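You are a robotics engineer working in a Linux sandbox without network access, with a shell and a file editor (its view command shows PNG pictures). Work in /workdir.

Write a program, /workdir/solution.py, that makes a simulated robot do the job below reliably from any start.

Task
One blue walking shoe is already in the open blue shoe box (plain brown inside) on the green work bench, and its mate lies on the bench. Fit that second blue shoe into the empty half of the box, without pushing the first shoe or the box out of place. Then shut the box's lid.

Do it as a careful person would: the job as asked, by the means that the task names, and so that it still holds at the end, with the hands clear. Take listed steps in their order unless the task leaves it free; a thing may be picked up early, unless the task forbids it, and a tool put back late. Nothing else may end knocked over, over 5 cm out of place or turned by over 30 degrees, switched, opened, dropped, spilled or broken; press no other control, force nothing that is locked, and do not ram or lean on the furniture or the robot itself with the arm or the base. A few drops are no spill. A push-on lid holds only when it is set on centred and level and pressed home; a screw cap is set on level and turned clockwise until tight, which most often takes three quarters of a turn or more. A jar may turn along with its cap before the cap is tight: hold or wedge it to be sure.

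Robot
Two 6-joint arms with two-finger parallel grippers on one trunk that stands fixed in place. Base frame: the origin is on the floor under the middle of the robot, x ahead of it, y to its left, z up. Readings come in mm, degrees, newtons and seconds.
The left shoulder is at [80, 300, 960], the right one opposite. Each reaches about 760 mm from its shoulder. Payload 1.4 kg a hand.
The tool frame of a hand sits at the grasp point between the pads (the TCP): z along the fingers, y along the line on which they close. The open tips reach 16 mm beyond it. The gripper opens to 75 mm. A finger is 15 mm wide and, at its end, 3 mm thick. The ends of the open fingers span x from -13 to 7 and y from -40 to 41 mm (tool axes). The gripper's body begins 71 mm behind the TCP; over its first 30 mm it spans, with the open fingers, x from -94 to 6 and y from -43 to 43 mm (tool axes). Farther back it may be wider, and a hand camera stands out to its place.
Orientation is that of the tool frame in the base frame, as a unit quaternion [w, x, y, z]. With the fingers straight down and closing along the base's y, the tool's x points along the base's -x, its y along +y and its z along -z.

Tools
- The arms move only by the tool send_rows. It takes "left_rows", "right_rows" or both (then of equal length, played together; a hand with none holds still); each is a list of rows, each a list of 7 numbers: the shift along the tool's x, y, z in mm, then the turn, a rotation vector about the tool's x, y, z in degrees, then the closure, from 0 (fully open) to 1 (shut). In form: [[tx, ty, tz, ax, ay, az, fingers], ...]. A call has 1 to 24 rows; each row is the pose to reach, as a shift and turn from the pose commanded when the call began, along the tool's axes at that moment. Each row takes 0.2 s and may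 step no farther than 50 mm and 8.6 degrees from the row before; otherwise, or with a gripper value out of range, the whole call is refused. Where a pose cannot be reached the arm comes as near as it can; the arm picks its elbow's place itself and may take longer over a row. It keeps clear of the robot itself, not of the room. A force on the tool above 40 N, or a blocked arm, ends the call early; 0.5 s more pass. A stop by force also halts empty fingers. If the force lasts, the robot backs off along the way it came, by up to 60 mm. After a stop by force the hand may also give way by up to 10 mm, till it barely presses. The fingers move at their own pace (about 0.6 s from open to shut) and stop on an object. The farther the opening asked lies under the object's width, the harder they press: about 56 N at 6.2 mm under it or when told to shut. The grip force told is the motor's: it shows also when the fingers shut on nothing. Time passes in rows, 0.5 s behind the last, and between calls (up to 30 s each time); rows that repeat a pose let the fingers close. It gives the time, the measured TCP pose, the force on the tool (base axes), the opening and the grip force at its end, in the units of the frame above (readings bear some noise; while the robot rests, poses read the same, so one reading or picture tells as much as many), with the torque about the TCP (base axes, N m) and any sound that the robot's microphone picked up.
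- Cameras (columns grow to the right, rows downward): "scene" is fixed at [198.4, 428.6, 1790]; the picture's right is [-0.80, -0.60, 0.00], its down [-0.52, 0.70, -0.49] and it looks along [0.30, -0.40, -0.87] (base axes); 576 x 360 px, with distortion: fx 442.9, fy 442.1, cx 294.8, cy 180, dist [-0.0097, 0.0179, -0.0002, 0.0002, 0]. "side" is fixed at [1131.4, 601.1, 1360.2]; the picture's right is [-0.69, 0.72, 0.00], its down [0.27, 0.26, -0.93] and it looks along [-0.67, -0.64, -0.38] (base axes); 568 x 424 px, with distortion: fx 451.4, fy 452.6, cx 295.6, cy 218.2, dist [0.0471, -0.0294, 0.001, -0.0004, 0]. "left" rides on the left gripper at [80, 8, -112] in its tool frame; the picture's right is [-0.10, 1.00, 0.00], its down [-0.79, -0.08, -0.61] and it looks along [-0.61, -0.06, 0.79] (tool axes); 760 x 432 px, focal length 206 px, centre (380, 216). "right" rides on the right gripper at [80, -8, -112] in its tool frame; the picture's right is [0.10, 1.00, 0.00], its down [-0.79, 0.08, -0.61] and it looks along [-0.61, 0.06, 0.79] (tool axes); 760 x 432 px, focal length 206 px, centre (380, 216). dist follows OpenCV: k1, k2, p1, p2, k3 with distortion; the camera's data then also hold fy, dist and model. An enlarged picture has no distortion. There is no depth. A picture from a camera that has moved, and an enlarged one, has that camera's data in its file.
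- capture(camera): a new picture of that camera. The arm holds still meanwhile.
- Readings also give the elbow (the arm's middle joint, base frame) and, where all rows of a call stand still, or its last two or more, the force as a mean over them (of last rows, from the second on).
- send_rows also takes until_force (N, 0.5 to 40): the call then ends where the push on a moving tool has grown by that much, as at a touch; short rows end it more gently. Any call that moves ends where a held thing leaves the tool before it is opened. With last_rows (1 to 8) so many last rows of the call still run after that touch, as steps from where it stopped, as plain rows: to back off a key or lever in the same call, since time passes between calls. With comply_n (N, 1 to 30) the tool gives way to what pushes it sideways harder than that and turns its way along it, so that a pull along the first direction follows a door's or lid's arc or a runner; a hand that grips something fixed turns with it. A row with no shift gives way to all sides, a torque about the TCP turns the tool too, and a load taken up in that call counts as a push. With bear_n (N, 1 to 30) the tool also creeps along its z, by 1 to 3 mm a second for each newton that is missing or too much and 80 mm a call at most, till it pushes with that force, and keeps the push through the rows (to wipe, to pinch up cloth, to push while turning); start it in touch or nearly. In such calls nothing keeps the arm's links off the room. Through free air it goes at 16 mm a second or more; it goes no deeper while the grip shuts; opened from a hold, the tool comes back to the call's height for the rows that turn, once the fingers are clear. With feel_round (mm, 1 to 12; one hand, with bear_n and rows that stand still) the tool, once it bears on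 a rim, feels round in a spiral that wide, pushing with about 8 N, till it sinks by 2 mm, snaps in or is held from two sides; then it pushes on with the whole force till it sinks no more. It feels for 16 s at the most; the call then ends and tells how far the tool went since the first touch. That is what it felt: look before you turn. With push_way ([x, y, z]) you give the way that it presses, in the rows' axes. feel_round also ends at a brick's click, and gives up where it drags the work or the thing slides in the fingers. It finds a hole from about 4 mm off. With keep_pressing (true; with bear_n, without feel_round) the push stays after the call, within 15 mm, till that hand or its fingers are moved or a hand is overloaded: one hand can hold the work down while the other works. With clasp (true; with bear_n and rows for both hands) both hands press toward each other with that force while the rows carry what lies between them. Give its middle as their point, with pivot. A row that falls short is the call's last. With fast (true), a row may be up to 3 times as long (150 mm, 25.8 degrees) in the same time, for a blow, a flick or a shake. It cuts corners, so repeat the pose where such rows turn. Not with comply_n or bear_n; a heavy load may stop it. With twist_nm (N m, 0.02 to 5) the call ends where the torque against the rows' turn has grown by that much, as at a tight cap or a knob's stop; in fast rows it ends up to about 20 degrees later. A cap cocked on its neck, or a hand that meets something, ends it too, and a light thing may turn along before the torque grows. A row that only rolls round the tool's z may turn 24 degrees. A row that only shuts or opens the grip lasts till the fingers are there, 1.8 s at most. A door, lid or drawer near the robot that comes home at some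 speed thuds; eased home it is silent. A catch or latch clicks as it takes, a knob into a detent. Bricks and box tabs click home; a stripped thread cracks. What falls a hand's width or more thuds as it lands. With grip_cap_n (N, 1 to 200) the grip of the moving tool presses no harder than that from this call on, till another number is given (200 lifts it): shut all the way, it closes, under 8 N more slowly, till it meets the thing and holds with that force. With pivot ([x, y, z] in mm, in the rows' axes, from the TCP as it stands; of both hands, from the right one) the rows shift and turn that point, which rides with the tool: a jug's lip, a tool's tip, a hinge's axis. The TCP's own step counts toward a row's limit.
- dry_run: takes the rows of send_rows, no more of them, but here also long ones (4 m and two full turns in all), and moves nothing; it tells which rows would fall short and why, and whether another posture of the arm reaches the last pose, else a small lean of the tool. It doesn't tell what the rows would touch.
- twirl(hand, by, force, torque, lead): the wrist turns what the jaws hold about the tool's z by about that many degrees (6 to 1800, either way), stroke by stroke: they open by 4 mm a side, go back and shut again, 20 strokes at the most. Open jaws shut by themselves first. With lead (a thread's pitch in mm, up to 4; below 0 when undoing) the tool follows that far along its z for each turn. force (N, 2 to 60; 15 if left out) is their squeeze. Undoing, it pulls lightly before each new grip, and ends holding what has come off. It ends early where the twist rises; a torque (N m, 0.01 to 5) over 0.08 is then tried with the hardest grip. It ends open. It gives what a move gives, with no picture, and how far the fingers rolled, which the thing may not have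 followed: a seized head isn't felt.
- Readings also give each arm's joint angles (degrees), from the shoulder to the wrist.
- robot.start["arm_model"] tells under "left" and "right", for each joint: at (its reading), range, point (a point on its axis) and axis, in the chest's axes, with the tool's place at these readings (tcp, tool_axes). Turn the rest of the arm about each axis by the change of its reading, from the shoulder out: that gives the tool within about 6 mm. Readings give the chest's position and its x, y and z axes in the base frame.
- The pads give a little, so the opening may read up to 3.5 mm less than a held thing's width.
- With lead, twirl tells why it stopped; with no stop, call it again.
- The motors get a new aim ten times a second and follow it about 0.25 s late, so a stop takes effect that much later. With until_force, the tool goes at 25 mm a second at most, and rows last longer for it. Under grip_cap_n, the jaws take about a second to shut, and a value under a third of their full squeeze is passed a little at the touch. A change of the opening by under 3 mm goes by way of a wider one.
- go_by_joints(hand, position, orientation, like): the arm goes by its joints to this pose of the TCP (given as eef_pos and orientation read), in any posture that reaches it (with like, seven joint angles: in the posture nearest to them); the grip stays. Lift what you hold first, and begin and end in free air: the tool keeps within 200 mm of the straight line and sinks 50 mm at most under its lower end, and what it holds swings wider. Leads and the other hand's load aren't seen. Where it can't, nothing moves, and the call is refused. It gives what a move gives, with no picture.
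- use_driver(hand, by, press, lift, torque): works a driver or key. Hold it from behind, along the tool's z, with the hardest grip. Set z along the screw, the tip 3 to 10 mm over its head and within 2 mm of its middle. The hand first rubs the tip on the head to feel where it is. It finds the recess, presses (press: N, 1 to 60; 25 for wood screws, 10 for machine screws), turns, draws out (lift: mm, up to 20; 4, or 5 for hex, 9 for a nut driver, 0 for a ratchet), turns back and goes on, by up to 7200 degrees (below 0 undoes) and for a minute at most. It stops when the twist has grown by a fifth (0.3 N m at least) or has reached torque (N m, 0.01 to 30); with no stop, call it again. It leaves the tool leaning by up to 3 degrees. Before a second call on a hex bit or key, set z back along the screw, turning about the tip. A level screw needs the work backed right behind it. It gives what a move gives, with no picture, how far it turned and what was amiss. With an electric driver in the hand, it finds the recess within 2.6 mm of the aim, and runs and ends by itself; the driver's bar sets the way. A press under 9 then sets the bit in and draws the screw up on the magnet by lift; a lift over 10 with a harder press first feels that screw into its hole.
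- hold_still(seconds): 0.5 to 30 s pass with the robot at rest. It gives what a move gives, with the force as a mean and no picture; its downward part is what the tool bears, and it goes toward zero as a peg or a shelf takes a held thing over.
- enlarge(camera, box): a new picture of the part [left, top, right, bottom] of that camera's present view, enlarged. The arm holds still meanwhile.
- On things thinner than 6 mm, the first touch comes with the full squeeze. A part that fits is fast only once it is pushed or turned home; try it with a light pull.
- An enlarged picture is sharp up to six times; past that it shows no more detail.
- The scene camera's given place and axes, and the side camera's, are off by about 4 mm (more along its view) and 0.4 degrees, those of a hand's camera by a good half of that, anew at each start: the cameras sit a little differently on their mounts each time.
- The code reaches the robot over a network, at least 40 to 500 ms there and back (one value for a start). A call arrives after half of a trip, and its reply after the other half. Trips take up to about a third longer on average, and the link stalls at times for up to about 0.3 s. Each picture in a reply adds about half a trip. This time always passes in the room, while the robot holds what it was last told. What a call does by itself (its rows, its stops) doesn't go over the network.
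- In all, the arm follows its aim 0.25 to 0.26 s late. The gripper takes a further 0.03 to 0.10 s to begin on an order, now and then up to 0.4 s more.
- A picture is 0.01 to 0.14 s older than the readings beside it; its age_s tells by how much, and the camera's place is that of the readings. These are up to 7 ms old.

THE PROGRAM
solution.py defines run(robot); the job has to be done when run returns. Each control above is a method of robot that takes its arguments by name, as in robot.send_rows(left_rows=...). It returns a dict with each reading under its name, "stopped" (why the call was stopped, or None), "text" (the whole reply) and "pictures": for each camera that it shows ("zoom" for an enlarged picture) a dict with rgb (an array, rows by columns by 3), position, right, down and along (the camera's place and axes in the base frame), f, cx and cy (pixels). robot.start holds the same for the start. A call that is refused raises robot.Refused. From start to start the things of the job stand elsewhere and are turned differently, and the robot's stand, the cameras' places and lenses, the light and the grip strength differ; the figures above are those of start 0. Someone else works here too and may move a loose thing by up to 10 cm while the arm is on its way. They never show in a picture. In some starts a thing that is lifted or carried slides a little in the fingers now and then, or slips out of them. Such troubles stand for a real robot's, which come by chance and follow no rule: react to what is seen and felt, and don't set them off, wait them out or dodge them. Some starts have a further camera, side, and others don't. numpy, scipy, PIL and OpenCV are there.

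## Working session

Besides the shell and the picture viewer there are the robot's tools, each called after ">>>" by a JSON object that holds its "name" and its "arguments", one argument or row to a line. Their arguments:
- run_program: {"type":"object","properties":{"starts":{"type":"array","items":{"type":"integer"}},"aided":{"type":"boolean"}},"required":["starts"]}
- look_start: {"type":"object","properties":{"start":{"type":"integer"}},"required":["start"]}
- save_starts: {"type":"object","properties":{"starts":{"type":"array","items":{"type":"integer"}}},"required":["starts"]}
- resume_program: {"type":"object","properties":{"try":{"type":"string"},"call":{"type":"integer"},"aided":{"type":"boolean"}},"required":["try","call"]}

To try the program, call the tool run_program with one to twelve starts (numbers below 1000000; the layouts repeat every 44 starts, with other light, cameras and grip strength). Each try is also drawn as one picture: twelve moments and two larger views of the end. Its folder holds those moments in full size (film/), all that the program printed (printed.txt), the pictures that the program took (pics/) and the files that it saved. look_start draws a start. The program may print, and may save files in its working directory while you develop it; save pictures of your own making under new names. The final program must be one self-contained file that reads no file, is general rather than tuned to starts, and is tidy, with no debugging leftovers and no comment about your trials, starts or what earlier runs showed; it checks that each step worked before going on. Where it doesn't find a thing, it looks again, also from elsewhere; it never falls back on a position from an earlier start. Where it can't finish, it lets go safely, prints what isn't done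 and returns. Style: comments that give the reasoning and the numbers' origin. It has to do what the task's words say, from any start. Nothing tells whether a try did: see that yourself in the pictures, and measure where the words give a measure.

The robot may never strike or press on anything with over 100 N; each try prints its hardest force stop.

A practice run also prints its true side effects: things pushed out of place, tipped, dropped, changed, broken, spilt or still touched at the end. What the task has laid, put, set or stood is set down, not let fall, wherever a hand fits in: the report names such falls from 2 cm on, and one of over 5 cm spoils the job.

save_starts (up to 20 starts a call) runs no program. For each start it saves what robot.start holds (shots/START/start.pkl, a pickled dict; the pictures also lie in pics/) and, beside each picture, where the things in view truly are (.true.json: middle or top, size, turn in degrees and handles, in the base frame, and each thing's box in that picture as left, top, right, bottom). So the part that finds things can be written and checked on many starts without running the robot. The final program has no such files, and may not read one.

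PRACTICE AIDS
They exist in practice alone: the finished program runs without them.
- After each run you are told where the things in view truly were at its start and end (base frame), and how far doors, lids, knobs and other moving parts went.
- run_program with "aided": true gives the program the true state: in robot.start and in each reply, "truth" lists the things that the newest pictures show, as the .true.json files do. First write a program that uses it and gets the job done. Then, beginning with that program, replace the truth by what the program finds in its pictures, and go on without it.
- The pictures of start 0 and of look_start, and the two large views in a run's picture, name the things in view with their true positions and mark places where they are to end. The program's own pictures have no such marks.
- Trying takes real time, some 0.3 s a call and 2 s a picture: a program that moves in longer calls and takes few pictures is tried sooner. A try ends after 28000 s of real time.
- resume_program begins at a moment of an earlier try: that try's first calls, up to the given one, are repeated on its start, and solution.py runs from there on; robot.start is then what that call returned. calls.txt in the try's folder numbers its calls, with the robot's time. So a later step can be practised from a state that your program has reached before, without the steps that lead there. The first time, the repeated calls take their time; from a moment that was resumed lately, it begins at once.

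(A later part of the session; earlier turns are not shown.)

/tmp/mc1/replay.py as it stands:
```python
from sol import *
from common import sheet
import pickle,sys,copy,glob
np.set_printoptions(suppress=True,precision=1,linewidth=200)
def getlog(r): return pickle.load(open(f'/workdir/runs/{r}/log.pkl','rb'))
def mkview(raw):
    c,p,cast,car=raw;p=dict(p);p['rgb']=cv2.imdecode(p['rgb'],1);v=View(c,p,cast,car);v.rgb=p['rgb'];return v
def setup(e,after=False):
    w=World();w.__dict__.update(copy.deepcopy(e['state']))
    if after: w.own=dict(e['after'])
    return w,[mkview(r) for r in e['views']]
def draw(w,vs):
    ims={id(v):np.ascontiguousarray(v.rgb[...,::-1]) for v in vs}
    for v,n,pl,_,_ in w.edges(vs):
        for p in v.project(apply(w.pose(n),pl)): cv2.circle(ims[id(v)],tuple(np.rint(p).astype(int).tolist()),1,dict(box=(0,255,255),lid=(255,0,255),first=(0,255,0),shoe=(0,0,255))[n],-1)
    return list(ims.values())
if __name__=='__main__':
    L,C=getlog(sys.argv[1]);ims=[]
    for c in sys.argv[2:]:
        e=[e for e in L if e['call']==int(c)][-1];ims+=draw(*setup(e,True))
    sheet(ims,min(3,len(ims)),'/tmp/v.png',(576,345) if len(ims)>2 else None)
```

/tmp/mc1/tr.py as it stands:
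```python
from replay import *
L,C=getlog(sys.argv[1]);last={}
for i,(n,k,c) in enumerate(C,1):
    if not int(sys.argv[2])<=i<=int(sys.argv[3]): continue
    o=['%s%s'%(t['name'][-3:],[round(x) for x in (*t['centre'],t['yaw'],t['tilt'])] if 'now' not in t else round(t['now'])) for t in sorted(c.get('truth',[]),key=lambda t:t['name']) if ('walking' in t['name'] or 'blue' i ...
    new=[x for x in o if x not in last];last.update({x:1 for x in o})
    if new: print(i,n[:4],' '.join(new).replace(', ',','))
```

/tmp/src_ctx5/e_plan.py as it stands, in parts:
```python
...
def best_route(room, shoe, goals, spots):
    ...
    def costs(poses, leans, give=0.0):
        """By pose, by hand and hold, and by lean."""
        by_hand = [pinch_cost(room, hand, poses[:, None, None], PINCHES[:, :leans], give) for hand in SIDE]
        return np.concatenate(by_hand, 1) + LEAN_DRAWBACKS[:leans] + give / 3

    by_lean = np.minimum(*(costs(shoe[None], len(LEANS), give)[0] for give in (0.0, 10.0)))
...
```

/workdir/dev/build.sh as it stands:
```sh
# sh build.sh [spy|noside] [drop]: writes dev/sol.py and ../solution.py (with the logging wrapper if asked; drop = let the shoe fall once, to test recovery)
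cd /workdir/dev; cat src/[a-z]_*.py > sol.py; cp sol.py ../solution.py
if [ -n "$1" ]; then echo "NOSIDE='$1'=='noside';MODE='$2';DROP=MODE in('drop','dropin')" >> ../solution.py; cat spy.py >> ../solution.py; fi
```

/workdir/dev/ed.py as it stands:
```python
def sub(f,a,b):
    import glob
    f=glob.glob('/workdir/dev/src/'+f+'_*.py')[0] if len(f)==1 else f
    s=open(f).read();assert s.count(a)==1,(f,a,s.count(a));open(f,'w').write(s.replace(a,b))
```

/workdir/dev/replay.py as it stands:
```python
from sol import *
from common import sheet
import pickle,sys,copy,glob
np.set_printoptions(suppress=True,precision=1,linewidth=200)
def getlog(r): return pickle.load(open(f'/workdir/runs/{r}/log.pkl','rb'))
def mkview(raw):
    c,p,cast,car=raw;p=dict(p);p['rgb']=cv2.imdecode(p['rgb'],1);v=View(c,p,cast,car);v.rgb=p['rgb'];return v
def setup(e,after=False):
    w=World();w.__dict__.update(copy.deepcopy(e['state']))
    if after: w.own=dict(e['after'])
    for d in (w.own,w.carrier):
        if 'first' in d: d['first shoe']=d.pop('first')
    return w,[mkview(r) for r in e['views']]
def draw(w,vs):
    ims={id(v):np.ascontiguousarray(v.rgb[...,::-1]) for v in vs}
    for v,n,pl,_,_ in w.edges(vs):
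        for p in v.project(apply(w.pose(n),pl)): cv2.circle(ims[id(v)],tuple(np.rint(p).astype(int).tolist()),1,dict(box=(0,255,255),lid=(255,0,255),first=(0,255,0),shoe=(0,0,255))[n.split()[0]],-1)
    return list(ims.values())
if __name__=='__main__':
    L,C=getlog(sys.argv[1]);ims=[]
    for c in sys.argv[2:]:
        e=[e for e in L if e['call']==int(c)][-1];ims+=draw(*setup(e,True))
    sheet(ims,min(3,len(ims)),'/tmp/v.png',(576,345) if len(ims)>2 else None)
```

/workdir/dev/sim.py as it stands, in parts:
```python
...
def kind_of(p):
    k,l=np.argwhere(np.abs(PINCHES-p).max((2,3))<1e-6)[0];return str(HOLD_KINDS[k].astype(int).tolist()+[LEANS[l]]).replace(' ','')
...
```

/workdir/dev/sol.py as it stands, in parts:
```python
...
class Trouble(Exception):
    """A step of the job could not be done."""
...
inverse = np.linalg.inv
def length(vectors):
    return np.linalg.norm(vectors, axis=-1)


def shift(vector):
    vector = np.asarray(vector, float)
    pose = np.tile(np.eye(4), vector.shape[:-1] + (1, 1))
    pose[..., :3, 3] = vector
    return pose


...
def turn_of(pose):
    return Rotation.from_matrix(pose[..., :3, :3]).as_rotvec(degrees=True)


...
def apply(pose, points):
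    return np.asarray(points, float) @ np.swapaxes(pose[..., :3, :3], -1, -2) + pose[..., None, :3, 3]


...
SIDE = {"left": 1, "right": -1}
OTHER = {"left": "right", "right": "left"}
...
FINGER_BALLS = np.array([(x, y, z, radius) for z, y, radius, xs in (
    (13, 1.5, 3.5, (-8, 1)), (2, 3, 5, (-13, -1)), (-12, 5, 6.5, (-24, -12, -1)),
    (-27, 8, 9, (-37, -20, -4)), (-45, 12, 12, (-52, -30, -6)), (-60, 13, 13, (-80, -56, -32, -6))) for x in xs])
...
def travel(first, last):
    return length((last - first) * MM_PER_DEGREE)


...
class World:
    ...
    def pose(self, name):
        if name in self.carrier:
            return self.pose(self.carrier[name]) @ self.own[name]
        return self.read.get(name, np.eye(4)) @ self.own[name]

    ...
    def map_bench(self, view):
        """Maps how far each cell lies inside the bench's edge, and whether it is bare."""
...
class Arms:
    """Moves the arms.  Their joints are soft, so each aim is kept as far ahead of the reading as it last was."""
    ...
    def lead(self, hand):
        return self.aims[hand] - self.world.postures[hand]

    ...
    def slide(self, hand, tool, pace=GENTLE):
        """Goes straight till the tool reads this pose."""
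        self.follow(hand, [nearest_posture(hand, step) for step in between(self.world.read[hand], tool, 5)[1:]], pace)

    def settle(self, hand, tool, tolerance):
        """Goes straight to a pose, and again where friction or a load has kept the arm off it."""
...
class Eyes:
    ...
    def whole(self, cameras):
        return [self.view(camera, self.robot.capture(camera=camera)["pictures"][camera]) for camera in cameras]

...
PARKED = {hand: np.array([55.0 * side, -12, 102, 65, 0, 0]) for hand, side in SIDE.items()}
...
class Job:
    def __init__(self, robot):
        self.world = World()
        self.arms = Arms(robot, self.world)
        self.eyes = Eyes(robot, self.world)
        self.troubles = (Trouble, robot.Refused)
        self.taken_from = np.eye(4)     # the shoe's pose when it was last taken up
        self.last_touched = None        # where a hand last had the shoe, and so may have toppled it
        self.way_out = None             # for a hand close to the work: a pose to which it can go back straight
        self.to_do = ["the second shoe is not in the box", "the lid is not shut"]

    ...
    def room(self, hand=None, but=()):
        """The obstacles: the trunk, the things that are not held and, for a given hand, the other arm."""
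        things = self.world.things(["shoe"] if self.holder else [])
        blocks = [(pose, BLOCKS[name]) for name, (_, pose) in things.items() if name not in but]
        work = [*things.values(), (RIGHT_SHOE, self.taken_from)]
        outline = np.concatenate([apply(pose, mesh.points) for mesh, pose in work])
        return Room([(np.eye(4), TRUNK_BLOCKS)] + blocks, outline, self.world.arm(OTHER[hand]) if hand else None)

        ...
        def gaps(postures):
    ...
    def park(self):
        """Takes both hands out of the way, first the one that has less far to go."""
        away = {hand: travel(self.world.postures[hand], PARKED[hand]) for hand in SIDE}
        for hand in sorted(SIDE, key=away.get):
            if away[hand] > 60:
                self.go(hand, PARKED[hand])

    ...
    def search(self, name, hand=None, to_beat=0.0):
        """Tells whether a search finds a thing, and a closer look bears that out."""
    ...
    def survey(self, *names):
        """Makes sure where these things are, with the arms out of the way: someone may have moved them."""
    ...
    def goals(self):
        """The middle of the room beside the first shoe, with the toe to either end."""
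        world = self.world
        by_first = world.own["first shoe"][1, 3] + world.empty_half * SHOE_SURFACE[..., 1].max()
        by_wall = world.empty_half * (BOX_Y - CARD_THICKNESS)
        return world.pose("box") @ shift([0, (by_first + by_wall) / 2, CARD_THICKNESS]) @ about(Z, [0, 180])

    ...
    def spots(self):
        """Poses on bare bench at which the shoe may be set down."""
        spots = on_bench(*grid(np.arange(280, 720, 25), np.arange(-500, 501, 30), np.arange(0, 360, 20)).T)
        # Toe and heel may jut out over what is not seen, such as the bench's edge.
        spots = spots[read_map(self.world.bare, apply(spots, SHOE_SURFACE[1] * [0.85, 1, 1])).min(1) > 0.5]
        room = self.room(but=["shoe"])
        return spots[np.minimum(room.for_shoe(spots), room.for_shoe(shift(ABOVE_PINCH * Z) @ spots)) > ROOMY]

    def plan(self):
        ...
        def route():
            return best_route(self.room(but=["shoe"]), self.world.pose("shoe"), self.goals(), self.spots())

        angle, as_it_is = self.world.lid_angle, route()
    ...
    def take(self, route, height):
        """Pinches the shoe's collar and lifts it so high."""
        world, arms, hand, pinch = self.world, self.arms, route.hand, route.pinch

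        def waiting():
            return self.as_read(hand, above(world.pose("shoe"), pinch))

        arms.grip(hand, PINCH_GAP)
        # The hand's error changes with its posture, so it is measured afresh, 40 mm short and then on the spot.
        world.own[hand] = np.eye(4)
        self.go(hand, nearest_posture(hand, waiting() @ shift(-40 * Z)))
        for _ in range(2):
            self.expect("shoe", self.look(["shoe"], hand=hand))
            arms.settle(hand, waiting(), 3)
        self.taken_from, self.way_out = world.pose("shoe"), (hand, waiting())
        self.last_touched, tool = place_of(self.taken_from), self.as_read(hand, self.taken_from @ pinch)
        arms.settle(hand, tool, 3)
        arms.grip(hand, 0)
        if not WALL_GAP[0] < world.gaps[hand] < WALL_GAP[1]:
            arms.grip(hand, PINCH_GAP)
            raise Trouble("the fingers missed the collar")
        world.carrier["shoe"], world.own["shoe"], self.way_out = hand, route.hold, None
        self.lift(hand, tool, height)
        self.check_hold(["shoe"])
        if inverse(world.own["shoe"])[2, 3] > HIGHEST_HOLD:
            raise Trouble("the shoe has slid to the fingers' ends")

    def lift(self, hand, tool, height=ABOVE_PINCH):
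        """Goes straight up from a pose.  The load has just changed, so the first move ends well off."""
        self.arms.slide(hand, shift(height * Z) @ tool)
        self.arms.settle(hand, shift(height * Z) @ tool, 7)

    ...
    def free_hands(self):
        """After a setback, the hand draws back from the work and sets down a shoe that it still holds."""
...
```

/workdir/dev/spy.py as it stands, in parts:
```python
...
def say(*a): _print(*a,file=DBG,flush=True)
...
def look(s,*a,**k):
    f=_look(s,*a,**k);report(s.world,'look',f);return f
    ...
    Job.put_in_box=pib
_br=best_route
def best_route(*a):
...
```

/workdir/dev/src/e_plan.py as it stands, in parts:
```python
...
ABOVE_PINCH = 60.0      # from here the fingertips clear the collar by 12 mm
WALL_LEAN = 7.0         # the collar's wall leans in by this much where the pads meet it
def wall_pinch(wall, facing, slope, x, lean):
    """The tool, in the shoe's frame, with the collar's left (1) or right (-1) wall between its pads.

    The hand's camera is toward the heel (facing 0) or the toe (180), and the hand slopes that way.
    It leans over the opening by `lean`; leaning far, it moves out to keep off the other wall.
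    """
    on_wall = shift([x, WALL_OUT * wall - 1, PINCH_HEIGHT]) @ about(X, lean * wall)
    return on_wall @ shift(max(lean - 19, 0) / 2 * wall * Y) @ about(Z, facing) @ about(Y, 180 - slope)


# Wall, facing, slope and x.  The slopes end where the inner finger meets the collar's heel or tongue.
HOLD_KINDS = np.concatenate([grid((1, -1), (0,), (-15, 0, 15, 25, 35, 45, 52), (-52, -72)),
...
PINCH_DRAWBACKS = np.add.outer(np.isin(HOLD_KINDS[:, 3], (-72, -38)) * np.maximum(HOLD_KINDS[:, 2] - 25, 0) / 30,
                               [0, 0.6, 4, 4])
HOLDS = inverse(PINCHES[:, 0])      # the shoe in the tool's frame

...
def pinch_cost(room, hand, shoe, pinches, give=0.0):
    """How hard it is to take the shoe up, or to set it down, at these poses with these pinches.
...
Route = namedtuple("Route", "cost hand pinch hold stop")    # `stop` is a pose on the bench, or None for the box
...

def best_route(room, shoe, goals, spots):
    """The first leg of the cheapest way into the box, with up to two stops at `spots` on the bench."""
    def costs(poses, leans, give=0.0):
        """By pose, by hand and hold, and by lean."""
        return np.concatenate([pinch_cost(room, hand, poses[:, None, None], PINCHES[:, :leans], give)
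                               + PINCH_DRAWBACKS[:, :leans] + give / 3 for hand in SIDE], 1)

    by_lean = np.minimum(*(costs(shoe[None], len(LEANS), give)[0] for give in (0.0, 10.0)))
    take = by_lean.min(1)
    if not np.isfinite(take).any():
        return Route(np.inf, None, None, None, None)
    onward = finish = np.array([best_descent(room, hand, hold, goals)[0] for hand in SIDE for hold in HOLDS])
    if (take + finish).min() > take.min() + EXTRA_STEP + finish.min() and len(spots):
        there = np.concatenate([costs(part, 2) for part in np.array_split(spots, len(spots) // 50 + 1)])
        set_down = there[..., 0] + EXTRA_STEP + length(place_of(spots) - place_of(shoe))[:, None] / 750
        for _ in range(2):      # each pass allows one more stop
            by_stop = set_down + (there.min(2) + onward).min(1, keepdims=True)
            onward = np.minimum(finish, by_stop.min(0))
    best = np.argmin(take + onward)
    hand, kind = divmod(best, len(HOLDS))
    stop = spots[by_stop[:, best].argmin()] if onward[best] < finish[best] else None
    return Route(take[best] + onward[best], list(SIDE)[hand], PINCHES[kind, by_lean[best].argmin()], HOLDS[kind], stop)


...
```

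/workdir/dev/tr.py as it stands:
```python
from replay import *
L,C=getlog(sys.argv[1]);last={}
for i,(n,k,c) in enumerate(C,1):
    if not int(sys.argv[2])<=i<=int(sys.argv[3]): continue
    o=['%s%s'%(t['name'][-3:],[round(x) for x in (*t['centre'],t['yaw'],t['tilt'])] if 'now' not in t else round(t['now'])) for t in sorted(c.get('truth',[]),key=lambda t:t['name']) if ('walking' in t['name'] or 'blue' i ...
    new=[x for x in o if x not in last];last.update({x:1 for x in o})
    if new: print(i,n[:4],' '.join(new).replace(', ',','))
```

View /tmp/v.png

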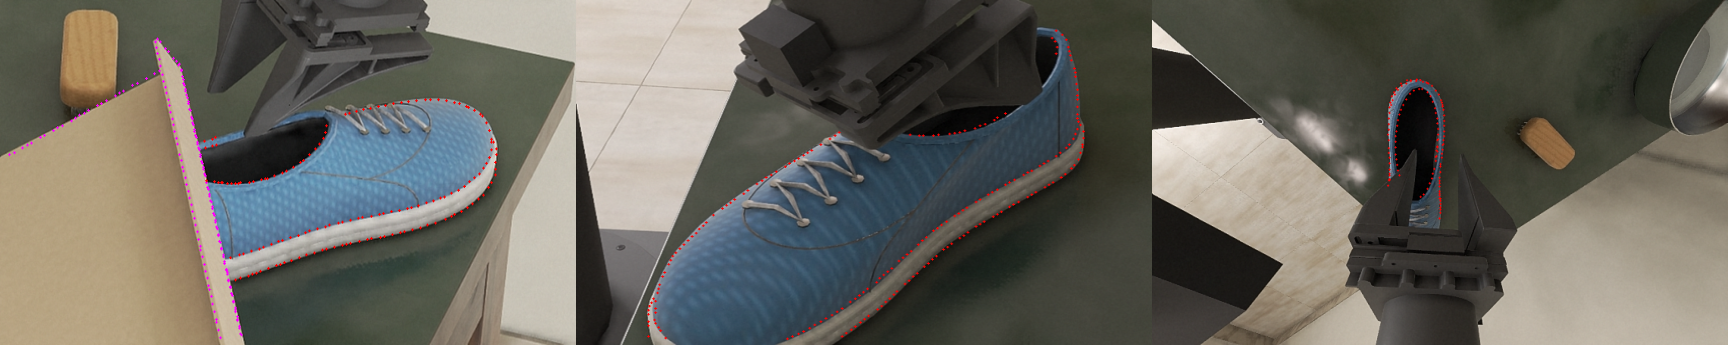

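```bash
cd /workdir/dev; python - <<'EOF'
from ed import sub
s=open('src/e_plan.py').read()
a=s.index("# Wall, facing, slope and x.");b=s.index("HOLDS = inverse(")
s=s[:a]+'''# The x of the pinch, by facing and slope.  A finger is a wedge of 47 degrees, and between its edges there
# is just this much play in the 95 mm from the collar's heel to its tongue; with a slope under 0, none.
PINCH_PLACES = {0: {0: [-78], 15: [-72, -58], 25: [-72, -52], 35: [-72, -52], 45: [-66, -48], 52: [-54]},
                180: {0: [-38], 15: [-58, -38], 25: [-58, -38], 35: [-60, -43], 43: [-62, -50], 50: [-60]}}
HOLD_KINDS = np.array([(wall, facing, slope, x) for wall in (1, -1) for facing, by_slope in PINCH_PLACES.items()
                       for slope, places in by_slope.items() for x in places])
# The shoe rocks into line as the pads close, so each hold can be taken with several leans.  A hand that
# leans more than the wall reaches farther; one that leans outward can take a shoe that lies on its side.
LEANS, LEAN_DRAWBACKS = (WALL_LEAN, 22, 35, -25), np.array([0, 0.6, 4, 4])
PINCHES = np.array([[wall_pinch(*kind, lean) for lean in LEANS] for kind in HOLD_KINDS])
'''+s[b:]
open('src/e_plan.py','w').write(s)
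sub('e','shift(max(lean - 19, 0) / 2 * wall * Y)','shift(np.clip(lean - 16, 0, 8) * wall * Y)')
sub('e','''        return np.concatenate([pinch_cost(room, hand, poses[:, None, None], PINCHES[:, :leans], give)
                               + PINCH_DRAWBACKS[:, :leans] + give / 3 for hand in SIDE], 1)
''','''        by_hand = [pinch_cost(room, hand, poses[:, None, None], PINCHES[:, :leans], give) for hand in SIDE]
        return np.concatenate(by_hand, 1) + LEAN_DRAWBACKS[:leans] + give / 3
''')
sub('e','''def best_route(room, shoe, goals, spots):
    """The first leg of the cheapest way into the box, with up to two stops at `spots` on the bench."""
''','''def best_route(room, shoe, goals, spots, failed):
    """The first leg of the cheapest way into the box, with up to two stops at `spots` on the bench.

    It shuns pinches that bring the fingers within some 20 mm of where they were in the `failed` ones.
    """
''')
sub('e','''    take = by_lean.min(1)
''','''    for pinch in failed:
        apart = length(apply(PINCHES - pinch, FINGER_BALLS[:, :3])).mean(-1)
        by_lean += np.tile(4 * np.exp(-apart / 20), (len(SIDE), 1))
    take = by_lean.min(1)
''')
sub('g','''        self.way_out = None             # for''','''        self.failed_pinches = []        # since the shoe was last held well
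        self.way_out = None             # for''')
sub('g','''            return best_route(self.room(but=["shoe"]), self.world.pose("shoe"), self.goals(), self.spots())
''','''            room, shoe = self.room(but=["shoe"]), self.world.pose("shoe")
            return best_route(room, shoe, self.goals(), self.spots(), self.failed_pinches)
''')
sub('g','''        arms.settle(hand, tool, 3)
        arms.grip(hand, 0)
''','''        self.failed_pinches.append(pinch)
        arms.settle(hand, tool, 3)
        arms.grip(hand, 0)
''')
sub('g','''            raise Trouble("the shoe has slid to the fingers' ends")
''','''            raise Trouble("the shoe has slid to the fingers' ends")
        self.failed_pinches.clear()
''')
sub('g','''        """Goes straight up from a pose.  The load has just changed, so the first move ends well off."""
        self.arms.slide(hand, shift(height * Z) @ tool)
''','''        """Goes straight up from a pose.  The load changes on the way, so the first moves end well off."""
        for _ in range(2):
            self.arms.slide(hand, shift(height * Z) @ tool)
''')
sub('spy.py','_br=best_route','''if MODE=='pinch':
    def work(s):
        s.search('box');s.search('shoe');s.survey('box','first shoe','shoe');w=s.world;w.map_bench(s.eyes.whole(['scene'])[0]);done=set()
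        _g=Arms.grip
        def grip(a,hand,gap):
            if gap==0: say('   at',(inverse(w.pose('shoe'))@w.pose(hand))[:3,3]-s.pin[:3,3],'lead',a.lead(hand))
            _g(a,hand,gap)
        Arms.grip=grip
        for _ in range(9):
            c=np.array([pinch_cost(s.room(but=['shoe']),h,w.pose('shoe'),PINCHES[:,:2]) for h in SIDE]);c=np.maximum(c,c[...,:1])
            new=lambda k,l:(HOLD_KINDS[k,2] in(0,50,52))*2+(HOLD_KINDS[k,3] not in(-72,-52))+l*.6
            opts=[(new(k,l)+w.random.random()*1.5-sum(d[0]==k%(len(HOLDS)//2) for d in done),h,k,l) for h,k,l in np.argwhere(c<1.5) if (k%(len(HOLDS)//2),l) not in done]
            if not opts: break
            _,h,k,l=max(opts);done.add((k%(len(HOLDS)//2),l));h=list(SIDE)[h];s.pin=PINCHES[k,l];say('PINCH',h,kind_of(s.pin))
            if travel(w.postures[OTHER[h]],PARKED[OTHER[h]])>60: s.park()
            try:
                s.take(Route(0,h,s.pin,HOLDS[k],None),ABOVE_PINCH);E=inverse(w.own['shoe'])
                say('   held',E[:3,3]-PINCHES[k,0,:3,3],turn_of(E@HOLDS[k]),w.gaps[h])
            except Trouble as t: say('   TROUBLE',t)
            s.free_hands();s.look(['shoe'],hand=h)
    Job.work=work
_br=best_route''')
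EOF
sh build.sh spy pinch
export OMP_NUM_THREADS=1 OPENBLAS_NUM_THREADS=1
(python sim.py $(seq 0 15) > /tmp/s1.txt 2>&1 & python sim.py $(seq 16 31) > /tmp/s2.txt 2>&1; wait); cat /tmp/s1.txt /tmp/s2.txt
```

```text
0 d r[1,180,43,-62,7.0] bench l[1,0,45,-48,22] bench l[-1,0,45,-66,7.0] box {m22 L37@2} d OK top 371 37s
1 r[-1,180,43,-62,7.0] box d OK top 157 10s
2 r[1,180,15,-38,7.0] bench r[-1,0,45,-66,7.0] box {m22 L40@9} d OK top 285 28s
3 r[-1,0,45,-66,7.0] box d OK top 155 14s
4 d r[1,180,15,-38,7.0] box {m22 L39@9} d OK top 363 27s
5 r[1,180,15,-38,7.0] box d OK top 154 18s
6 {m12 17@2} r[-1,0,45,-66,7.0] bench l[-1,0,35,-72,7.0] box d OK top 249 45s
7 r[1,0,25,-72,7.0] box d OK top 154 14s
8 r[1,0,35,-72,7.0] box d OK top 154 13s
9 r[1,0,15,-72,7.0] box d OK top 154 13s
10 r[1,0,25,-72,7.0] box d OK top 154 12s
11 r[1,0,15,-72,7.0] box d OK top 154 12s
12 r[1,0,35,-72,7.0] box d OK top 154 11s
13 r[1,180,43,-62,7.0] box d {m22 39@2} OK top 155 13s
14 r[1,0,25,-72,7.0] box d OK top 153 11s
15 r[-1,180,43,-50,7.0] box d OK top 157 12s
16 r[-1,180,43,-50,22] box d OK top 153 16s
17 d r[1,180,15,-58,7.0] bench l[1,180,43,-50,7.0] box {m22 L38@9} d OK top 324 50s
18 r[1,0,15,-72,7.0] box d OK top 154 12s
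19 d r[-1,0,15,-72,7.0] box {m22 L39@9} d OK top 363 25s
20 d r[1,180,35,-43,7.0] box {m22 L36@9} d OK top 364 30s
21 r[1,0,45,-66,7.0] box d OK top 153 19s
22 r[-1,180,43,-50,7.0] box d OK top 158 18s
23 r[1,180,35,-60,7.0] box {m22 L41@9} d OK top 283 24s
24 r[-1,180,43,-50,7.0] box d OK top 154 14s
25 r[-1,180,43,-62,7.0] box d OK top 156 13s
26 r[-1,0,35,-72,7.0] box d OK top 172 14s
27 r[-1,0,45,-66,7.0] box {m22 L43@9} d OK top 286 21s
28 d r[1,180,43,-50,7.0] bench l[-1,0,45,-66,7.0] box {m22 L38@9} d OK top 320 32s
29 r[1,180,43,-50,7.0] box d OK top 187 14s
30 r[-1,180,43,-50,7.0] bench {m22 L42@9} l[-1,0,45,-66,7.0] box d OK top 287 36s
31 r[1,0,35,-72,7.0] box d OK top 154 11s
```

>>> {"name": "run_program", "arguments": {
  "starts": [46,49,53,60,68,74],
  "aided": true
}}

```text
start 46: the program ran to its end; ended at 406 s after 355 calls; force stops 0; side effects: none; picture: runs/019_start46/film.png
truly, at the start (base frame, mm): walking shoe middle [483.0, -281.0, 819.0], turned -161.0 degrees; blue shoe box top [586.0, 78.0, 783.0], turned -177.0 degrees; blue shoe box lid middle [596.0, -134.0, 948.0], turned to 150.0 degrees (shut 0.0, open 150.0); right bench drawer middle [506.0, -287.0, 662.0], slid to 0.0 (shut 0.0, open 330.0); middle bench drawer middle [506.0, 220.0, 662.0], slid to 0.0 (shut 0.0, open 330.0); sole brush middle [596.0, -480.0, 797.0], turned -70.0 degrees; blue shoe box middle [586.0, 78.0, 833.0], turned -177.0 degrees; olive duster middle [706.0, 334.0, 793.0], its own corners [[768.0, 396.0, 781.0], [649.0, 375.0, 782.0], [649.0, 305.0, 782.0], [770.0, 299.0, 782.0]], 36% lying open; walking shoe middle [585.0, 25.0, 823.0], turned -177.0 degrees; school shoe middle [721.0, 475.0, 815.0], turned 4.0 degrees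; tie of the olive duster middle [805.0, 330.0, 782.0]; school shoe middle [719.0, 585.0, 815.0], turned 4.0 degrees
truly, at the end (base frame, mm): walking shoe middle [477.0, -316.0, 819.0], turned 103.0 degrees; blue shoe box top [586.0, 78.0, 783.0], turned -177.0 degrees; blue shoe box lid middle [596.0, -134.0, 948.0], turned to 150.0 degrees (shut 0.0, open 150.0); sole brush middle [596.0, -480.0, 797.0], turned -70.0 degrees; steel water bowl middle [830.0, -505.0, 813.0], turned -90.0 degrees; right small cupboard door middle [874.0, -219.0, 1002.0], turned to 0.0 degrees (shut 0.0, open 112.0); walking shoe middle [585.0, 26.0, 823.0], turned -177.0 degrees
truly, parts that move: blue shoe box lid turns from 0 (shut) to 150 (open) degrees: 150 at the start, 150 to 150 on the way, 150 at the end; right bench drawer slides from 0 (shut) to 330 (open) mm: 0 at the start, 0 to 0 on the way, 0 at the end; middle bench drawer slides from 0 (shut) to 330 (open) mm: 0 at the start, 0 to 0 on the way, 0 at the end; right small cupboard door turns from 0 (shut) to 112 (open) degrees: 0 at the start, 0 to 0 on the way, 0 at the end
Done: both shoes are in the box, and its lid is shut.

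start 49: the program ran to its end; ended at 553 s after 377 calls; force stops 0; side effects: none; picture: runs/019_start49/film.png
truly, at the start (base frame, mm): walking shoe middle [424.0, -340.0, 819.0], turned 164.0 degrees; blue shoe box top [488.0, -29.0, 783.0], turned -53.0 degrees; blue shoe box lid middle [658.0, 99.0, 948.0], turned to 150.0 degrees (shut 0.0, open 150.0); sole brush middle [539.0, -530.0, 797.0], turned -70.0 degrees; middle bench drawer middle [506.0, 170.0, 662.0], slid to 0.0 (shut 0.0, open 330.0); olive duster middle [706.0, 284.0, 793.0], its own corners [[768.0, 346.0, 781.0], [649.0, 325.0, 782.0], [649.0, 255.0, 782.0], [770.0, 249.0, 782.0]], 36% lying open; walking shoe middle [532.0, 0.0, 823.0], turned -53.0 degrees; blue shoe box middle [488.0, -29.0, 833.0], turned -53.0 degrees; school shoe middle [721.0, 425.0, 815.0], turned 4.0 degrees; right bench drawer middle [506.0, -337.0, 662.0], slid to 0.0 (shut 0.0, open 330.0); school shoe middle [719.0, 535.0, 815.0], turned 4.0 degrees; tie of the olive duster middle [805.0, 280.0, 782.0]
truly, at the end (base frame, mm): walking shoe middle [432.0, -335.0, 819.0], turned 163.0 degrees; blue shoe box top [488.0, -29.0, 783.0], turned -53.0 degrees; blue shoe box lid middle [658.0, 99.0, 948.0], turned to 150.0 degrees (shut 0.0, open 150.0); sole brush middle [539.0, -530.0, 797.0], turned -70.0 degrees; right bench drawer middle [506.0, -337.0, 662.0], slid to 0.0 (shut 0.0, open 330.0); blue shoe box middle [488.0, -29.0, 833.0], turned -53.0 degrees; walking shoe middle [532.0, 0.0, 823.0], turned -53.0 degrees; steel water bowl middle [830.0, -555.0, 813.0], turned -90.0 degrees; right small cupboard door middle [874.0, -269.0, 1002.0], turned to 0.0 degrees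 (shut 0.0, open 112.0)
truly, parts that move: blue shoe box lid turns from 0 (shut) to 150 (open) degrees: 150 at the start, 150 to 150 on the way, 150 at the end; middle bench drawer slides from 0 (shut) to 330 (open) mm: 0 at the start, 0 to 0 on the way, 0 at the end; right bench drawer slides from 0 (shut) to 330 (open) mm: 0 at the start, 0 to 0 on the way, 0 at the end; right small cupboard door turns from 0 (shut) to 112 (open) degrees: 0 at the start, 0 to 0 on the way, 0 at the end
Done: both shoes are in the box, and its lid is shut.

start 53: the program ran to its end; ended at 371 s after 322 calls; force stops 0; side effects: none; picture: runs/019_start53/film.png
truly, at the start (base frame, mm): walking shoe middle [386.0, -429.0, 819.0], turned 49.0 degrees; blue shoe box top [516.0, -26.0, 783.0], turned 8.0 degrees; blue shoe box lid middle [488.0, 185.0, 948.0], turned to 150.0 degrees (shut 0.0, open 150.0); middle bench drawer middle [456.0, 220.0, 662.0], slid to 0.0 (shut 0.0, open 330.0); olive duster middle [656.0, 334.0, 793.0], its own corners [[718.0, 396.0, 781.0], [599.0, 375.0, 782.0], [599.0, 305.0, 782.0], [720.0, 299.0, 782.0]], 36% lying open; walking shoe middle [512.0, 27.0, 823.0], turned 8.0 degrees; sole brush middle [600.0, -548.0, 797.0], turned -70.0 degrees; school shoe middle [671.0, 475.0, 815.0], turned 4.0 degrees; blue shoe box middle [516.0, -26.0, 833.0], turned 8.0 degrees; tie of the olive duster middle [755.0, 330.0, 782.0]; right bench drawer middle [456.0, -287.0, 662.0], slid to 0.0 (shut 0.0, open 330.0); school shoe middle [669.0, 585.0, 815.0], turned 4.0 degrees; dark shoe brush middle [830.0, 330.0, 799.0], turned -84.0 degrees
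truly, at the end (base frame, mm): walking shoe middle [389.0, -449.0, 819.0], turned 60.0 degrees; blue shoe box top [516.0, -26.0, 783.0], turned 8.0 degrees; blue shoe box lid middle [488.0, 185.0, 948.0], turned to 150.0 degrees (shut 0.0, open 150.0); sole brush middle [600.0, -548.0, 797.0], turned -70.0 degrees; steel water bowl middle [780.0, -505.0, 813.0], turned -90.0 degrees; blue shoe box middle [516.0, -26.0, 833.0], turned 8.0 degrees
truly, parts that move: blue shoe box lid turns from 0 (shut) to 150 (open) degrees: 150 at the start, 150 to 150 on the way, 150 at the end; middle bench drawer slides from 0 (shut) to 330 (open) mm: 0 at the start, 0 to 0 on the way, 0 at the end; right bench drawer slides from 0 (shut) to 330 (open) mm: 0 at the start, 0 to 0 on the way, 0 at the end
Done: both shoes are in the box, and its lid is shut.

start 60: the program ran to its end; ended at 59 s after 20 calls; force stops 0; side effects: none; picture: runs/019_start60/film.png
truly, at the start (base frame, mm): walking shoe middle [588.0, -267.0, 819.0], turned 87.0 degrees; blue shoe box lid middle [687.0, 257.0, 948.0], turned to 150.0 degrees (shut 0.0, open 150.0); right bench drawer middle [556.0, -337.0, 662.0], slid to 0.0 (shut 0.0, open 330.0); middle bench drawer middle [556.0, 170.0, 662.0], slid to 0.0 (shut 0.0, open 330.0); walking shoe middle [637.0, 105.0, 823.0], turned -19.0 degrees; sole brush middle [700.0, -396.0, 797.0], turned -70.0 degrees; blue shoe box middle [617.0, 56.0, 833.0], turned -19.0 degrees; olive duster middle [756.0, 284.0, 793.0], its own corners [[818.0, 346.0, 781.0], [699.0, 325.0, 782.0], [699.0, 255.0, 782.0], [820.0, 249.0, 782.0]], 36% lying open; school shoe middle [771.0, 425.0, 815.0], turned 4.0 degrees
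truly, at the end (base frame, mm): walking shoe middle [588.0, -267.0, 819.0], turned 87.0 degrees; blue shoe box lid middle [687.0, 257.0, 948.0], turned to 150.0 degrees (shut 0.0, open 150.0)
truly, parts that move: blue shoe box lid turns from 0 (shut) to 150 (open) degrees: 150 at the start, 150 to 150 on the way, 150 at the end; right bench drawer slides from 0 (shut) to 330 (open) mm: 0 at the start, 0 to 0 on the way, 0 at the end; middle bench drawer slides from 0 (shut) to 330 (open) mm: 0 at the start, 0 to 0 on the way, 0 at the end
Done: both shoes are in the box, and its lid is shut.

start 68: the program ran to its end; ended at 429 s after 343 calls; force stops 0; side effects: none; picture: runs/019_start68/film.png
truly, at the start (base frame, mm): walking shoe middle [490.0, -212.0, 819.0], turned 163.0 degrees; blue shoe box top [587.0, 97.0, 783.0], turned -14.0 degrees; blue shoe box lid middle [640.0, 303.0, 948.0], turned to 150.0 degrees (shut 0.0, open 150.0); right bench drawer middle [556.0, -287.0, 662.0], slid to 0.0 (shut 0.0, open 330.0); sole brush middle [700.0, -429.0, 797.0], turned -70.0 degrees; middle bench drawer middle [556.0, 220.0, 662.0], slid to 0.0 (shut 0.0, open 330.0); walking shoe middle [603.0, 147.0, 823.0], turned -14.0 degrees; blue shoe box middle [587.0, 97.0, 833.0], turned -14.0 degrees
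truly, at the end (base frame, mm): walking shoe middle [497.0, -312.0, 819.0], turned 160.0 degrees; blue shoe box top [587.0, 97.0, 783.0], turned -14.0 degrees; blue shoe box lid middle [640.0, 303.0, 948.0], turned to 150.0 degrees (shut 0.0, open 150.0); sole brush middle [700.0, -429.0, 797.0], turned -70.0 degrees; right bench drawer middle [556.0, -287.0, 662.0], slid to 0.0 (shut 0.0, open 330.0); steel water bowl middle [880.0, -505.0, 813.0], turned -90.0 degrees; right small cupboard door middle [924.0, -219.0, 1002.0], turned to 0.0 degrees (shut 0.0, open 112.0); blue shoe box middle [587.0, 97.0, 833.0], turned -14.0 degrees
truly, parts that move: blue shoe box lid turns from 0 (shut) to 150 (open) degrees: 150 at the start, 150 to 150 on the way, 150 at the end; right bench drawer slides from 0 (shut) to 330 (open) mm: 0 at the start, 0 to 0 on the way, 0 at the end; middle bench drawer slides from 0 (shut) to 330 (open) mm: 0 at the start, 0 to 0 on the way, 0 at the end; right small cupboard door turns from 0 (shut) to 112 (open) degrees: 0 at the start, 0 to 0 on the way, 0 at the end
Done: both shoes are in the box, and its lid is shut.

start 74: the program ran to its end; ended at 404 s after 370 calls; force stops 0; side effects: none; picture: runs/019_start74/film.png
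truly, at the start (base frame, mm): walking shoe middle [415.0, -384.0, 819.0], turned -131.0 degrees; blue shoe box lid middle [467.0, -114.0, 948.0], turned to 150.0 degrees (shut 0.0, open 150.0); middle bench drawer middle [506.0, 170.0, 662.0], slid to 0.0 (shut 0.0, open 330.0); olive duster middle [706.0, 284.0, 793.0], its own corners [[768.0, 346.0, 781.0], [649.0, 325.0, 782.0], [649.0, 255.0, 782.0], [770.0, 249.0, 782.0]], 36% lying open; sole brush middle [618.0, -530.0, 797.0], turned -70.0 degrees; school shoe middle [721.0, 425.0, 815.0], turned 4.0 degrees; right bench drawer middle [506.0, -337.0, 662.0], slid to 0.0 (shut 0.0, open 330.0); walking shoe middle [607.0, -37.0, 823.0], turned 118.0 degrees; blue shoe box middle [655.0, -15.0, 833.0], turned 118.0 degrees; school shoe middle [719.0, 535.0, 815.0], turned 4.0 degrees; tie of the olive duster middle [805.0, 280.0, 782.0]
truly, at the end (base frame, mm): walking shoe middle [427.0, -379.0, 819.0], turned -140.0 degrees; blue shoe box top [654.0, -8.0, 783.0], turned 115.0 degrees; blue shoe box lid middle [462.0, -97.0, 948.0], turned to 150.0 degrees (shut 0.0, open 150.0); right bench drawer middle [506.0, -337.0, 662.0], slid to 0.0 (shut 0.0, open 330.0); sole brush middle [618.0, -530.0, 797.0], turned -70.0 degrees; walking shoe middle [605.0, -27.0, 823.0], turned 115.0 degrees; blue shoe box middle [654.0, -8.0, 833.0], turned 115.0 degrees; steel water bowl middle [830.0, -555.0, 813.0], turned -90.0 degrees; right small cupboard door middle [874.0, -269.0, 1002.0], turned to 0.0 degrees (shut 0.0, open 112.0)
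truly, parts that move: blue shoe box lid turns from 0 (shut) to 150 (open) degrees: 150 at the start, 150 to 150 on the way, 150 at the end; middle bench drawer slides from 0 (shut) to 330 (open) mm: 0 at the start, 0 to 0 on the way, 0 at the end; right bench drawer slides from 0 (shut) to 330 (open) mm: 0 at the start, 0 to 0 on the way, 0 at the end; right small cupboard door turns from 0 (shut) to 112 (open) degrees: 0 at the start, 0 to 0 on the way, 0 at the end
Done: both shoes are in the box, and its lid is shut.
```

```bash
cd /workdir/runs; for d in 019_*; do echo "== $d"; grep -v " look " $d/dbg.txt | tr '\n' ' ' | sed 's/PINCH/\n/g; s/  */ /g' | cut -c1-200; echo; done
```

```text
== 019_start46

 right [1,180,15,-38,7.0] TROUBLE the shoe is no longer where it was 
 right [-1,180,0,-38,7.0] at [-2.2 0.8 0.9] lead [ 0. 0.6 -0.2 0.1 0. -0. ] held [-4.4 0.9 -3.2] [-3. -0.6 -3. ] 5.3 
 right [1,180,50,-60,22] at [-1.1 -3.9 8.5] lead [-0.5 2.8 2.2 -1.4 1.6 -1. ] held [-0.8 -2.4 5.3] [-3.5 0.4 8.2] 6.3 
 right [-1,0,0,-78,22] at [-0.7 -1.1 2.2] lead [ 0.1 1.7 -0. -0.4 0.1 0.4] held [-0.6 3. -3. ] [-5.8 0.8 -7.2] 7.2 
 right [-1,180,0,-38,22] at [0.1 2. 2. ] lead [ 0. 1. 0.2 -1.1 0.1 0.1] held [-3.8 -0.3 2. ] [-8.3 0.4 -2.2] 5.1 
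 right [-1,0,0,-78,7.0] at [-0.5 -1. 0.8] lead [ 0. 0.6 0.5 -0.6 -0.2 0. ] held [ 0.9 2.5 -4.2] [-4.4 0.1 -6.3] 7.2 
 right [-1,180,50,-60,7.0] at [-1.1 -1.5 1.9] lead [-0.2 0.6 0.4 -0.5 0.3 -0.2] held [-2.4 0. -0.4] [-3.8 -1.7 -3.8] 7.2 
 right [-1,180,43,-62,22] at [-2.2 1.3 0.5] lead [ 0. 0.8 -0.4 -0.3 0. 0.3] held [-2.5 0.8 2. ] [-4.5 -0.3 -4.1] 7.2 
 right [-1,180,25,-58,22] at [-0.2 -0.4 0.5] lead [ 0.3 0.6 -0.1 -0.5 -0.8 0.3] held [-1.2 1.5 4.2] [-3. 2.5 -5.2] 7.0 355 Done: both shoes are in the box, and its lid is shut. cpu 87 calls 355 

== 019_start49

 right [-1,180,50,-60,22] at [-6. -1.1 7.1] lead [ 0. 1.8 1.5 3.2 0.1 -0. ] held [-5.7 5.2 8.3] [-3.3 3.7 -7.2] 7.1 
 right [-1,180,0,-38,22] at [ 0.4 0. -0.4] lead [ 0.2 1. 0. -0.1 -0.2 0.3] held [-1.2 0.3 0.5] [-13.7 0.7 -2.5] 6.1 
 right [1,180,25,-38,22] at [-8.3 -2. 5.3] lead [-0.1 1.5 1.7 3.7 0.6 -0.2] held [-1.6 -3. 5.6] [5.4 3.2 2. ] 7.8 
 right [1,180,0,-38,7.0] at [ 0.1 1.2 -0.3] lead [-0.2 0.5 0. -0.4 -0.2 -0.1] held [-1.8 -1.3 -0.5] [1. 0.7 1.1] 7.1 
 right [1,180,50,-60,7.0] at [-3.2 -0.9 3.2] lead [-0.1 1.1 0.7 1.4 -0.2 -0.3] held [ 1.6 -1.9 3.6] [-1.4 1.7 2.9] 6.5 
 right [1,180,15,-58,22] at [ 0.2 0.1 -0.7] lead [-0.3 0.9 -0. 0.1 0.4 -0.5] held [ 0.3 -2. 1.5] [-3.8 1.7 4.9] 4.1 
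 right [1,180,35,-60,22] at [-2.6 -0. 2.2] lead [-0.2 1.3 0.4 1. 1.1 -0.5] held [-0.1 -2.7 1.9] [-2.7 2.9 6. ] 5.4 
 right [1,180,25,-58,22] at [-0.5 0.5 -0.7] lead [-0.3 0.6 0.5 -0.5 0.3 -0.2] held [ 1.3 -1.9 3. ] [-3.7 3.1 5.2] 4.4 
 right [1,180,43,-62,22] at [-5.5 -1.7 5.8] lead [-0.2 1.6 1.5 2.4 0.8 -0.2] held [-2.6 -1.7 5. ] [-3.6 3.2 8.4] 6.5 377 Done: both shoes are in the box, and its lid is shut. cpu 69 calls 377 

== 019_start53

 right [1,0,0,-78,22] at [ 1.5 -0.9 2.1] lead [-0.1 0.5 0.1 0.1 0.1 -0. ] held [ 2.4 -5.7 2.6] [-1.5 -0.2 5.6] 8.1 
 right [-1,180,0,-38,22] at [ 0.8 -1.2 -0.2] lead [-0.1 0.4 -0.1 -0.3 0.2 -0. ] held [-2.4 4. 7.6] [-10.8 -9.8 -0.2] 4.7 
 right [-1,0,0,-78,7.0] at [0.2 0.3 0.9] lead [ 0.1 0.7 -0.1 0.3 0. 0.4] held [ 2.4 3.2 -1.1] [-4.2 -0.6 -7. ] 7.4 
 right [-1,180,0,-38,7.0] at [-0.5 -0.2 0.8] lead [-0. 0.6 0.4 -0.3 -0.2 -0.2] held [-2.5 1.7 0.9] [-9.7 -0.1 -2.4] 5.3 
 right [-1,0,15,-58,22] at [ 0.9 -0.2 1.7] lead [-0.3 0.7 0.4 -0.7 0.3 -0.5] held [2.7 2. 2. ] [-10.8 0.5 -4.1] 8.1 
 right [-1,180,15,-38,22] at [-0.6 -1.2 2.1] lead [-0.3 0.2 0.6 -0.4 0.2 -0.3] held [-3. 2.5 3.1] [-12.4 -0.4 -1.4] 5.6 
 right [-1,180,15,-58,22] at [-1.7 0.7 -0.8] lead [ 0.2 0.3 0.3 -0.2 -0.1 0.2] held [-3.2 3.7 1.7] [-4. 2.3 -5.1] 7.1 
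 right [-1,180,25,-58,22] at [ 1.2 -0.4 -0.6] lead [-0.4 0.4 -0.3 -0.2 0.2 -0.2] held [2. 2.3 3.7] [-3.2 2.6 -4.4] 6.8 
 right [-1,180,50,-60,22] TROUBLE the shoe is no longer where it was 322 Done: both shoes are in the box, and its lid is shut. cpu 75 calls 322 

== 019_start60
 20 Done: both shoes are in the box, and its lid is shut. cpu 44 calls 20 

== 019_start68

 right [1,180,50,-60,22] at [-6.6 -2.9 9.2] lead [-0.1 2.6 1.2 3.2 1.2 0.2] held [-8.7 -2.4 14. ] [ -4.6 -10.3 9.1] 7.5 
 right [-1,180,25,-58,22] at [ 0.9 0.6 -3. ] lead [ 0.2 -0. -0.3 -0.2 0.1 0.3] held [ 1.3 3.2 -1.1] [-2.6 2.4 -6.5] 6.9 
 right [-1,180,50,-60,7.0] at [-2.1 -0.8 5.8] lead [ 0.6 2.2 1.5 -1.8 -1.1 1.2] held [-4.2 5.5 3.4] [-3.1 0.2 -6.6] 7.2 
 right [1,180,35,-60,22] TROUBLE the shoe is no longer where it was 
 right [1,180,35,-43,22] at [-5. -1.7 6.6] lead [0.1 2.5 1.2 2. 0.3 0.1] held [-1.6 -1. 4.7] [5.2 1.3 1.1] 6.3 
 right [1,180,43,-50,22] at [-6.9 -1.5 7.3] lead [0.1 2.4 1.5 3.2 1.3 0. ] held [-1.9 -0.5 5. ] [2.9 0.6 2.5] 4.8 
 right [1,180,15,-38,22] at [0.4 0.9 1.7] lead [-0. 0.4 -0.9 0.5 0.4 -0.1] TROUBLE the right arm did not get there (stopped in row 1 (right hand): the held thing left the tool; the commanded pose is n
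 right [-1,180,43,-62,22] at [-1.2 0.2 2.3] lead [ 0.3 0.9 0.5 -0.6 -0.5 0.6] held [0.3 3.8 3.1] [-2.8 1.4 -6.3] 6.9 
 right [-1,180,15,-58,22] at [-0.8 -0.9 0.7] lead [ 0.2 0.1 0. -0.1 -0.1 0.2] held [-2.3 3.5 -0.2] [-1.5 2.2 -6.8] 7.2 343 Done: both shoes are in the box, and its lid is shut. cpu 79 calls 343 

== 019_start74

 right [1,180,50,-60,22] at [-4.9 1.5 7.6] lead [-0.5 2.5 1.1 -0. -3.2 -2.7] held [-5.8 -3.3 5.9] [-1.7 1.5 9.4] 9.3 
 right [-1,180,50,-60,7.0] at [0.9 1.8 2. ] lead [ 0.2 1.3 0.7 -1. 0.5 -0.4] held [1. 3.7 1.4] [-5.8 -1.2 -5.5] 7.3 
 right [1,180,0,-38,7.0] at [ 0.8 -1.2 -1.4] lead [-0.5 0.8 -0.3 0.2 0.4 -0.4] held [-1.4 -1.8 -3. ] [-3. -1.2 1.7] 6.0 
 right [1,180,25,-38,22] at [-1. 3.1 4.3] lead [0.2 1.9 0.7 0.3 0.2 0.5] held [ 0.8 -2. -0.4] [2.2 1.3 3. ] 6.8 
 right [1,180,43,-50,22] at [-4.5 2.4 5.4] lead [-0.9 1.8 0.9 1.9 -2.5 -1.2] held [-1.2 -1.9 2.2] [-1.2 1.5 7.5] 5.9 
 right [-1,180,35,-43,22] at [-1.9 0.5 2.5] lead [-0. 2.5 0.9 0.6 -1.2 0.2] held [-0.1 1.6 -2.6] [-7. 0.6 -1.4] 7.8 
 right [-1,180,35,-60,22] at [ 0.1 -1.9 -0.8] lead [-0.2 0.1 0.2 -0.3 0.2 -0. ] held [-0.6 3. 1.4] [-4.3 1.2 -6. ] 7.3 
 right [-1,180,15,-38,22] at [ 0.7 -1.5 -0. ] lead [-0.1 -1.1 0.2 -0.2 0.3 -0.1] held [-2.3 1.2 -0.4] [-7.7 0.4 -2.5] 6.4 
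 right [1,180,43,-62,7.0] at [-0.4 1.5 0.1] lead [-0.3 0.7 0.1 0.1 0.4 -0.3] held [-1.8 -4.1 -1.9] [-0.6 -0.5 1.9] 8.9 370 Done: both shoes are in the box, and its lid is shut. cpu 69 calls 370 
```

```bash
cd /workdir/dev; export OMP_NUM_THREADS=1; python tr.py 019_start74 1 400 | grep box; grep -n "PINCH\| look " ../runs/019_start74/dbg.txt | awk '/PINCH/{print prev; print $0} {prev=$1" "$2}' | cut -c1-60
```

```text
1 capt box[655,-15,833,118,0] lid150 hoe[415,-384,819,-131,0] hoe[607,-37,823,118,0]
99 send box[655,-8,833,116,0] hoe[606,-28,823,116,0]
104 send box[654,-8,833,115,0] hoe[605,-27,823,115,0]
3: 19
4:PINCH right [1,180,50,-60,22]
11: 59
12:PINCH right [-1,180,50,-60,7.0]
19: 97
20:PINCH right [1,180,0,-38,7.0]
27:136 look
28:PINCH right [1,180,25,-38,22]
35:177 look
36:PINCH right [1,180,43,-50,22]
43:217 look
44:PINCH right [-1,180,35,-43,22]
51:256 look
52:PINCH right [-1,180,35,-60,22]
59:295 look
60:PINCH right [-1,180,15,-38,22]
67:333 look
68:PINCH right [1,180,43,-62,7.0]
```

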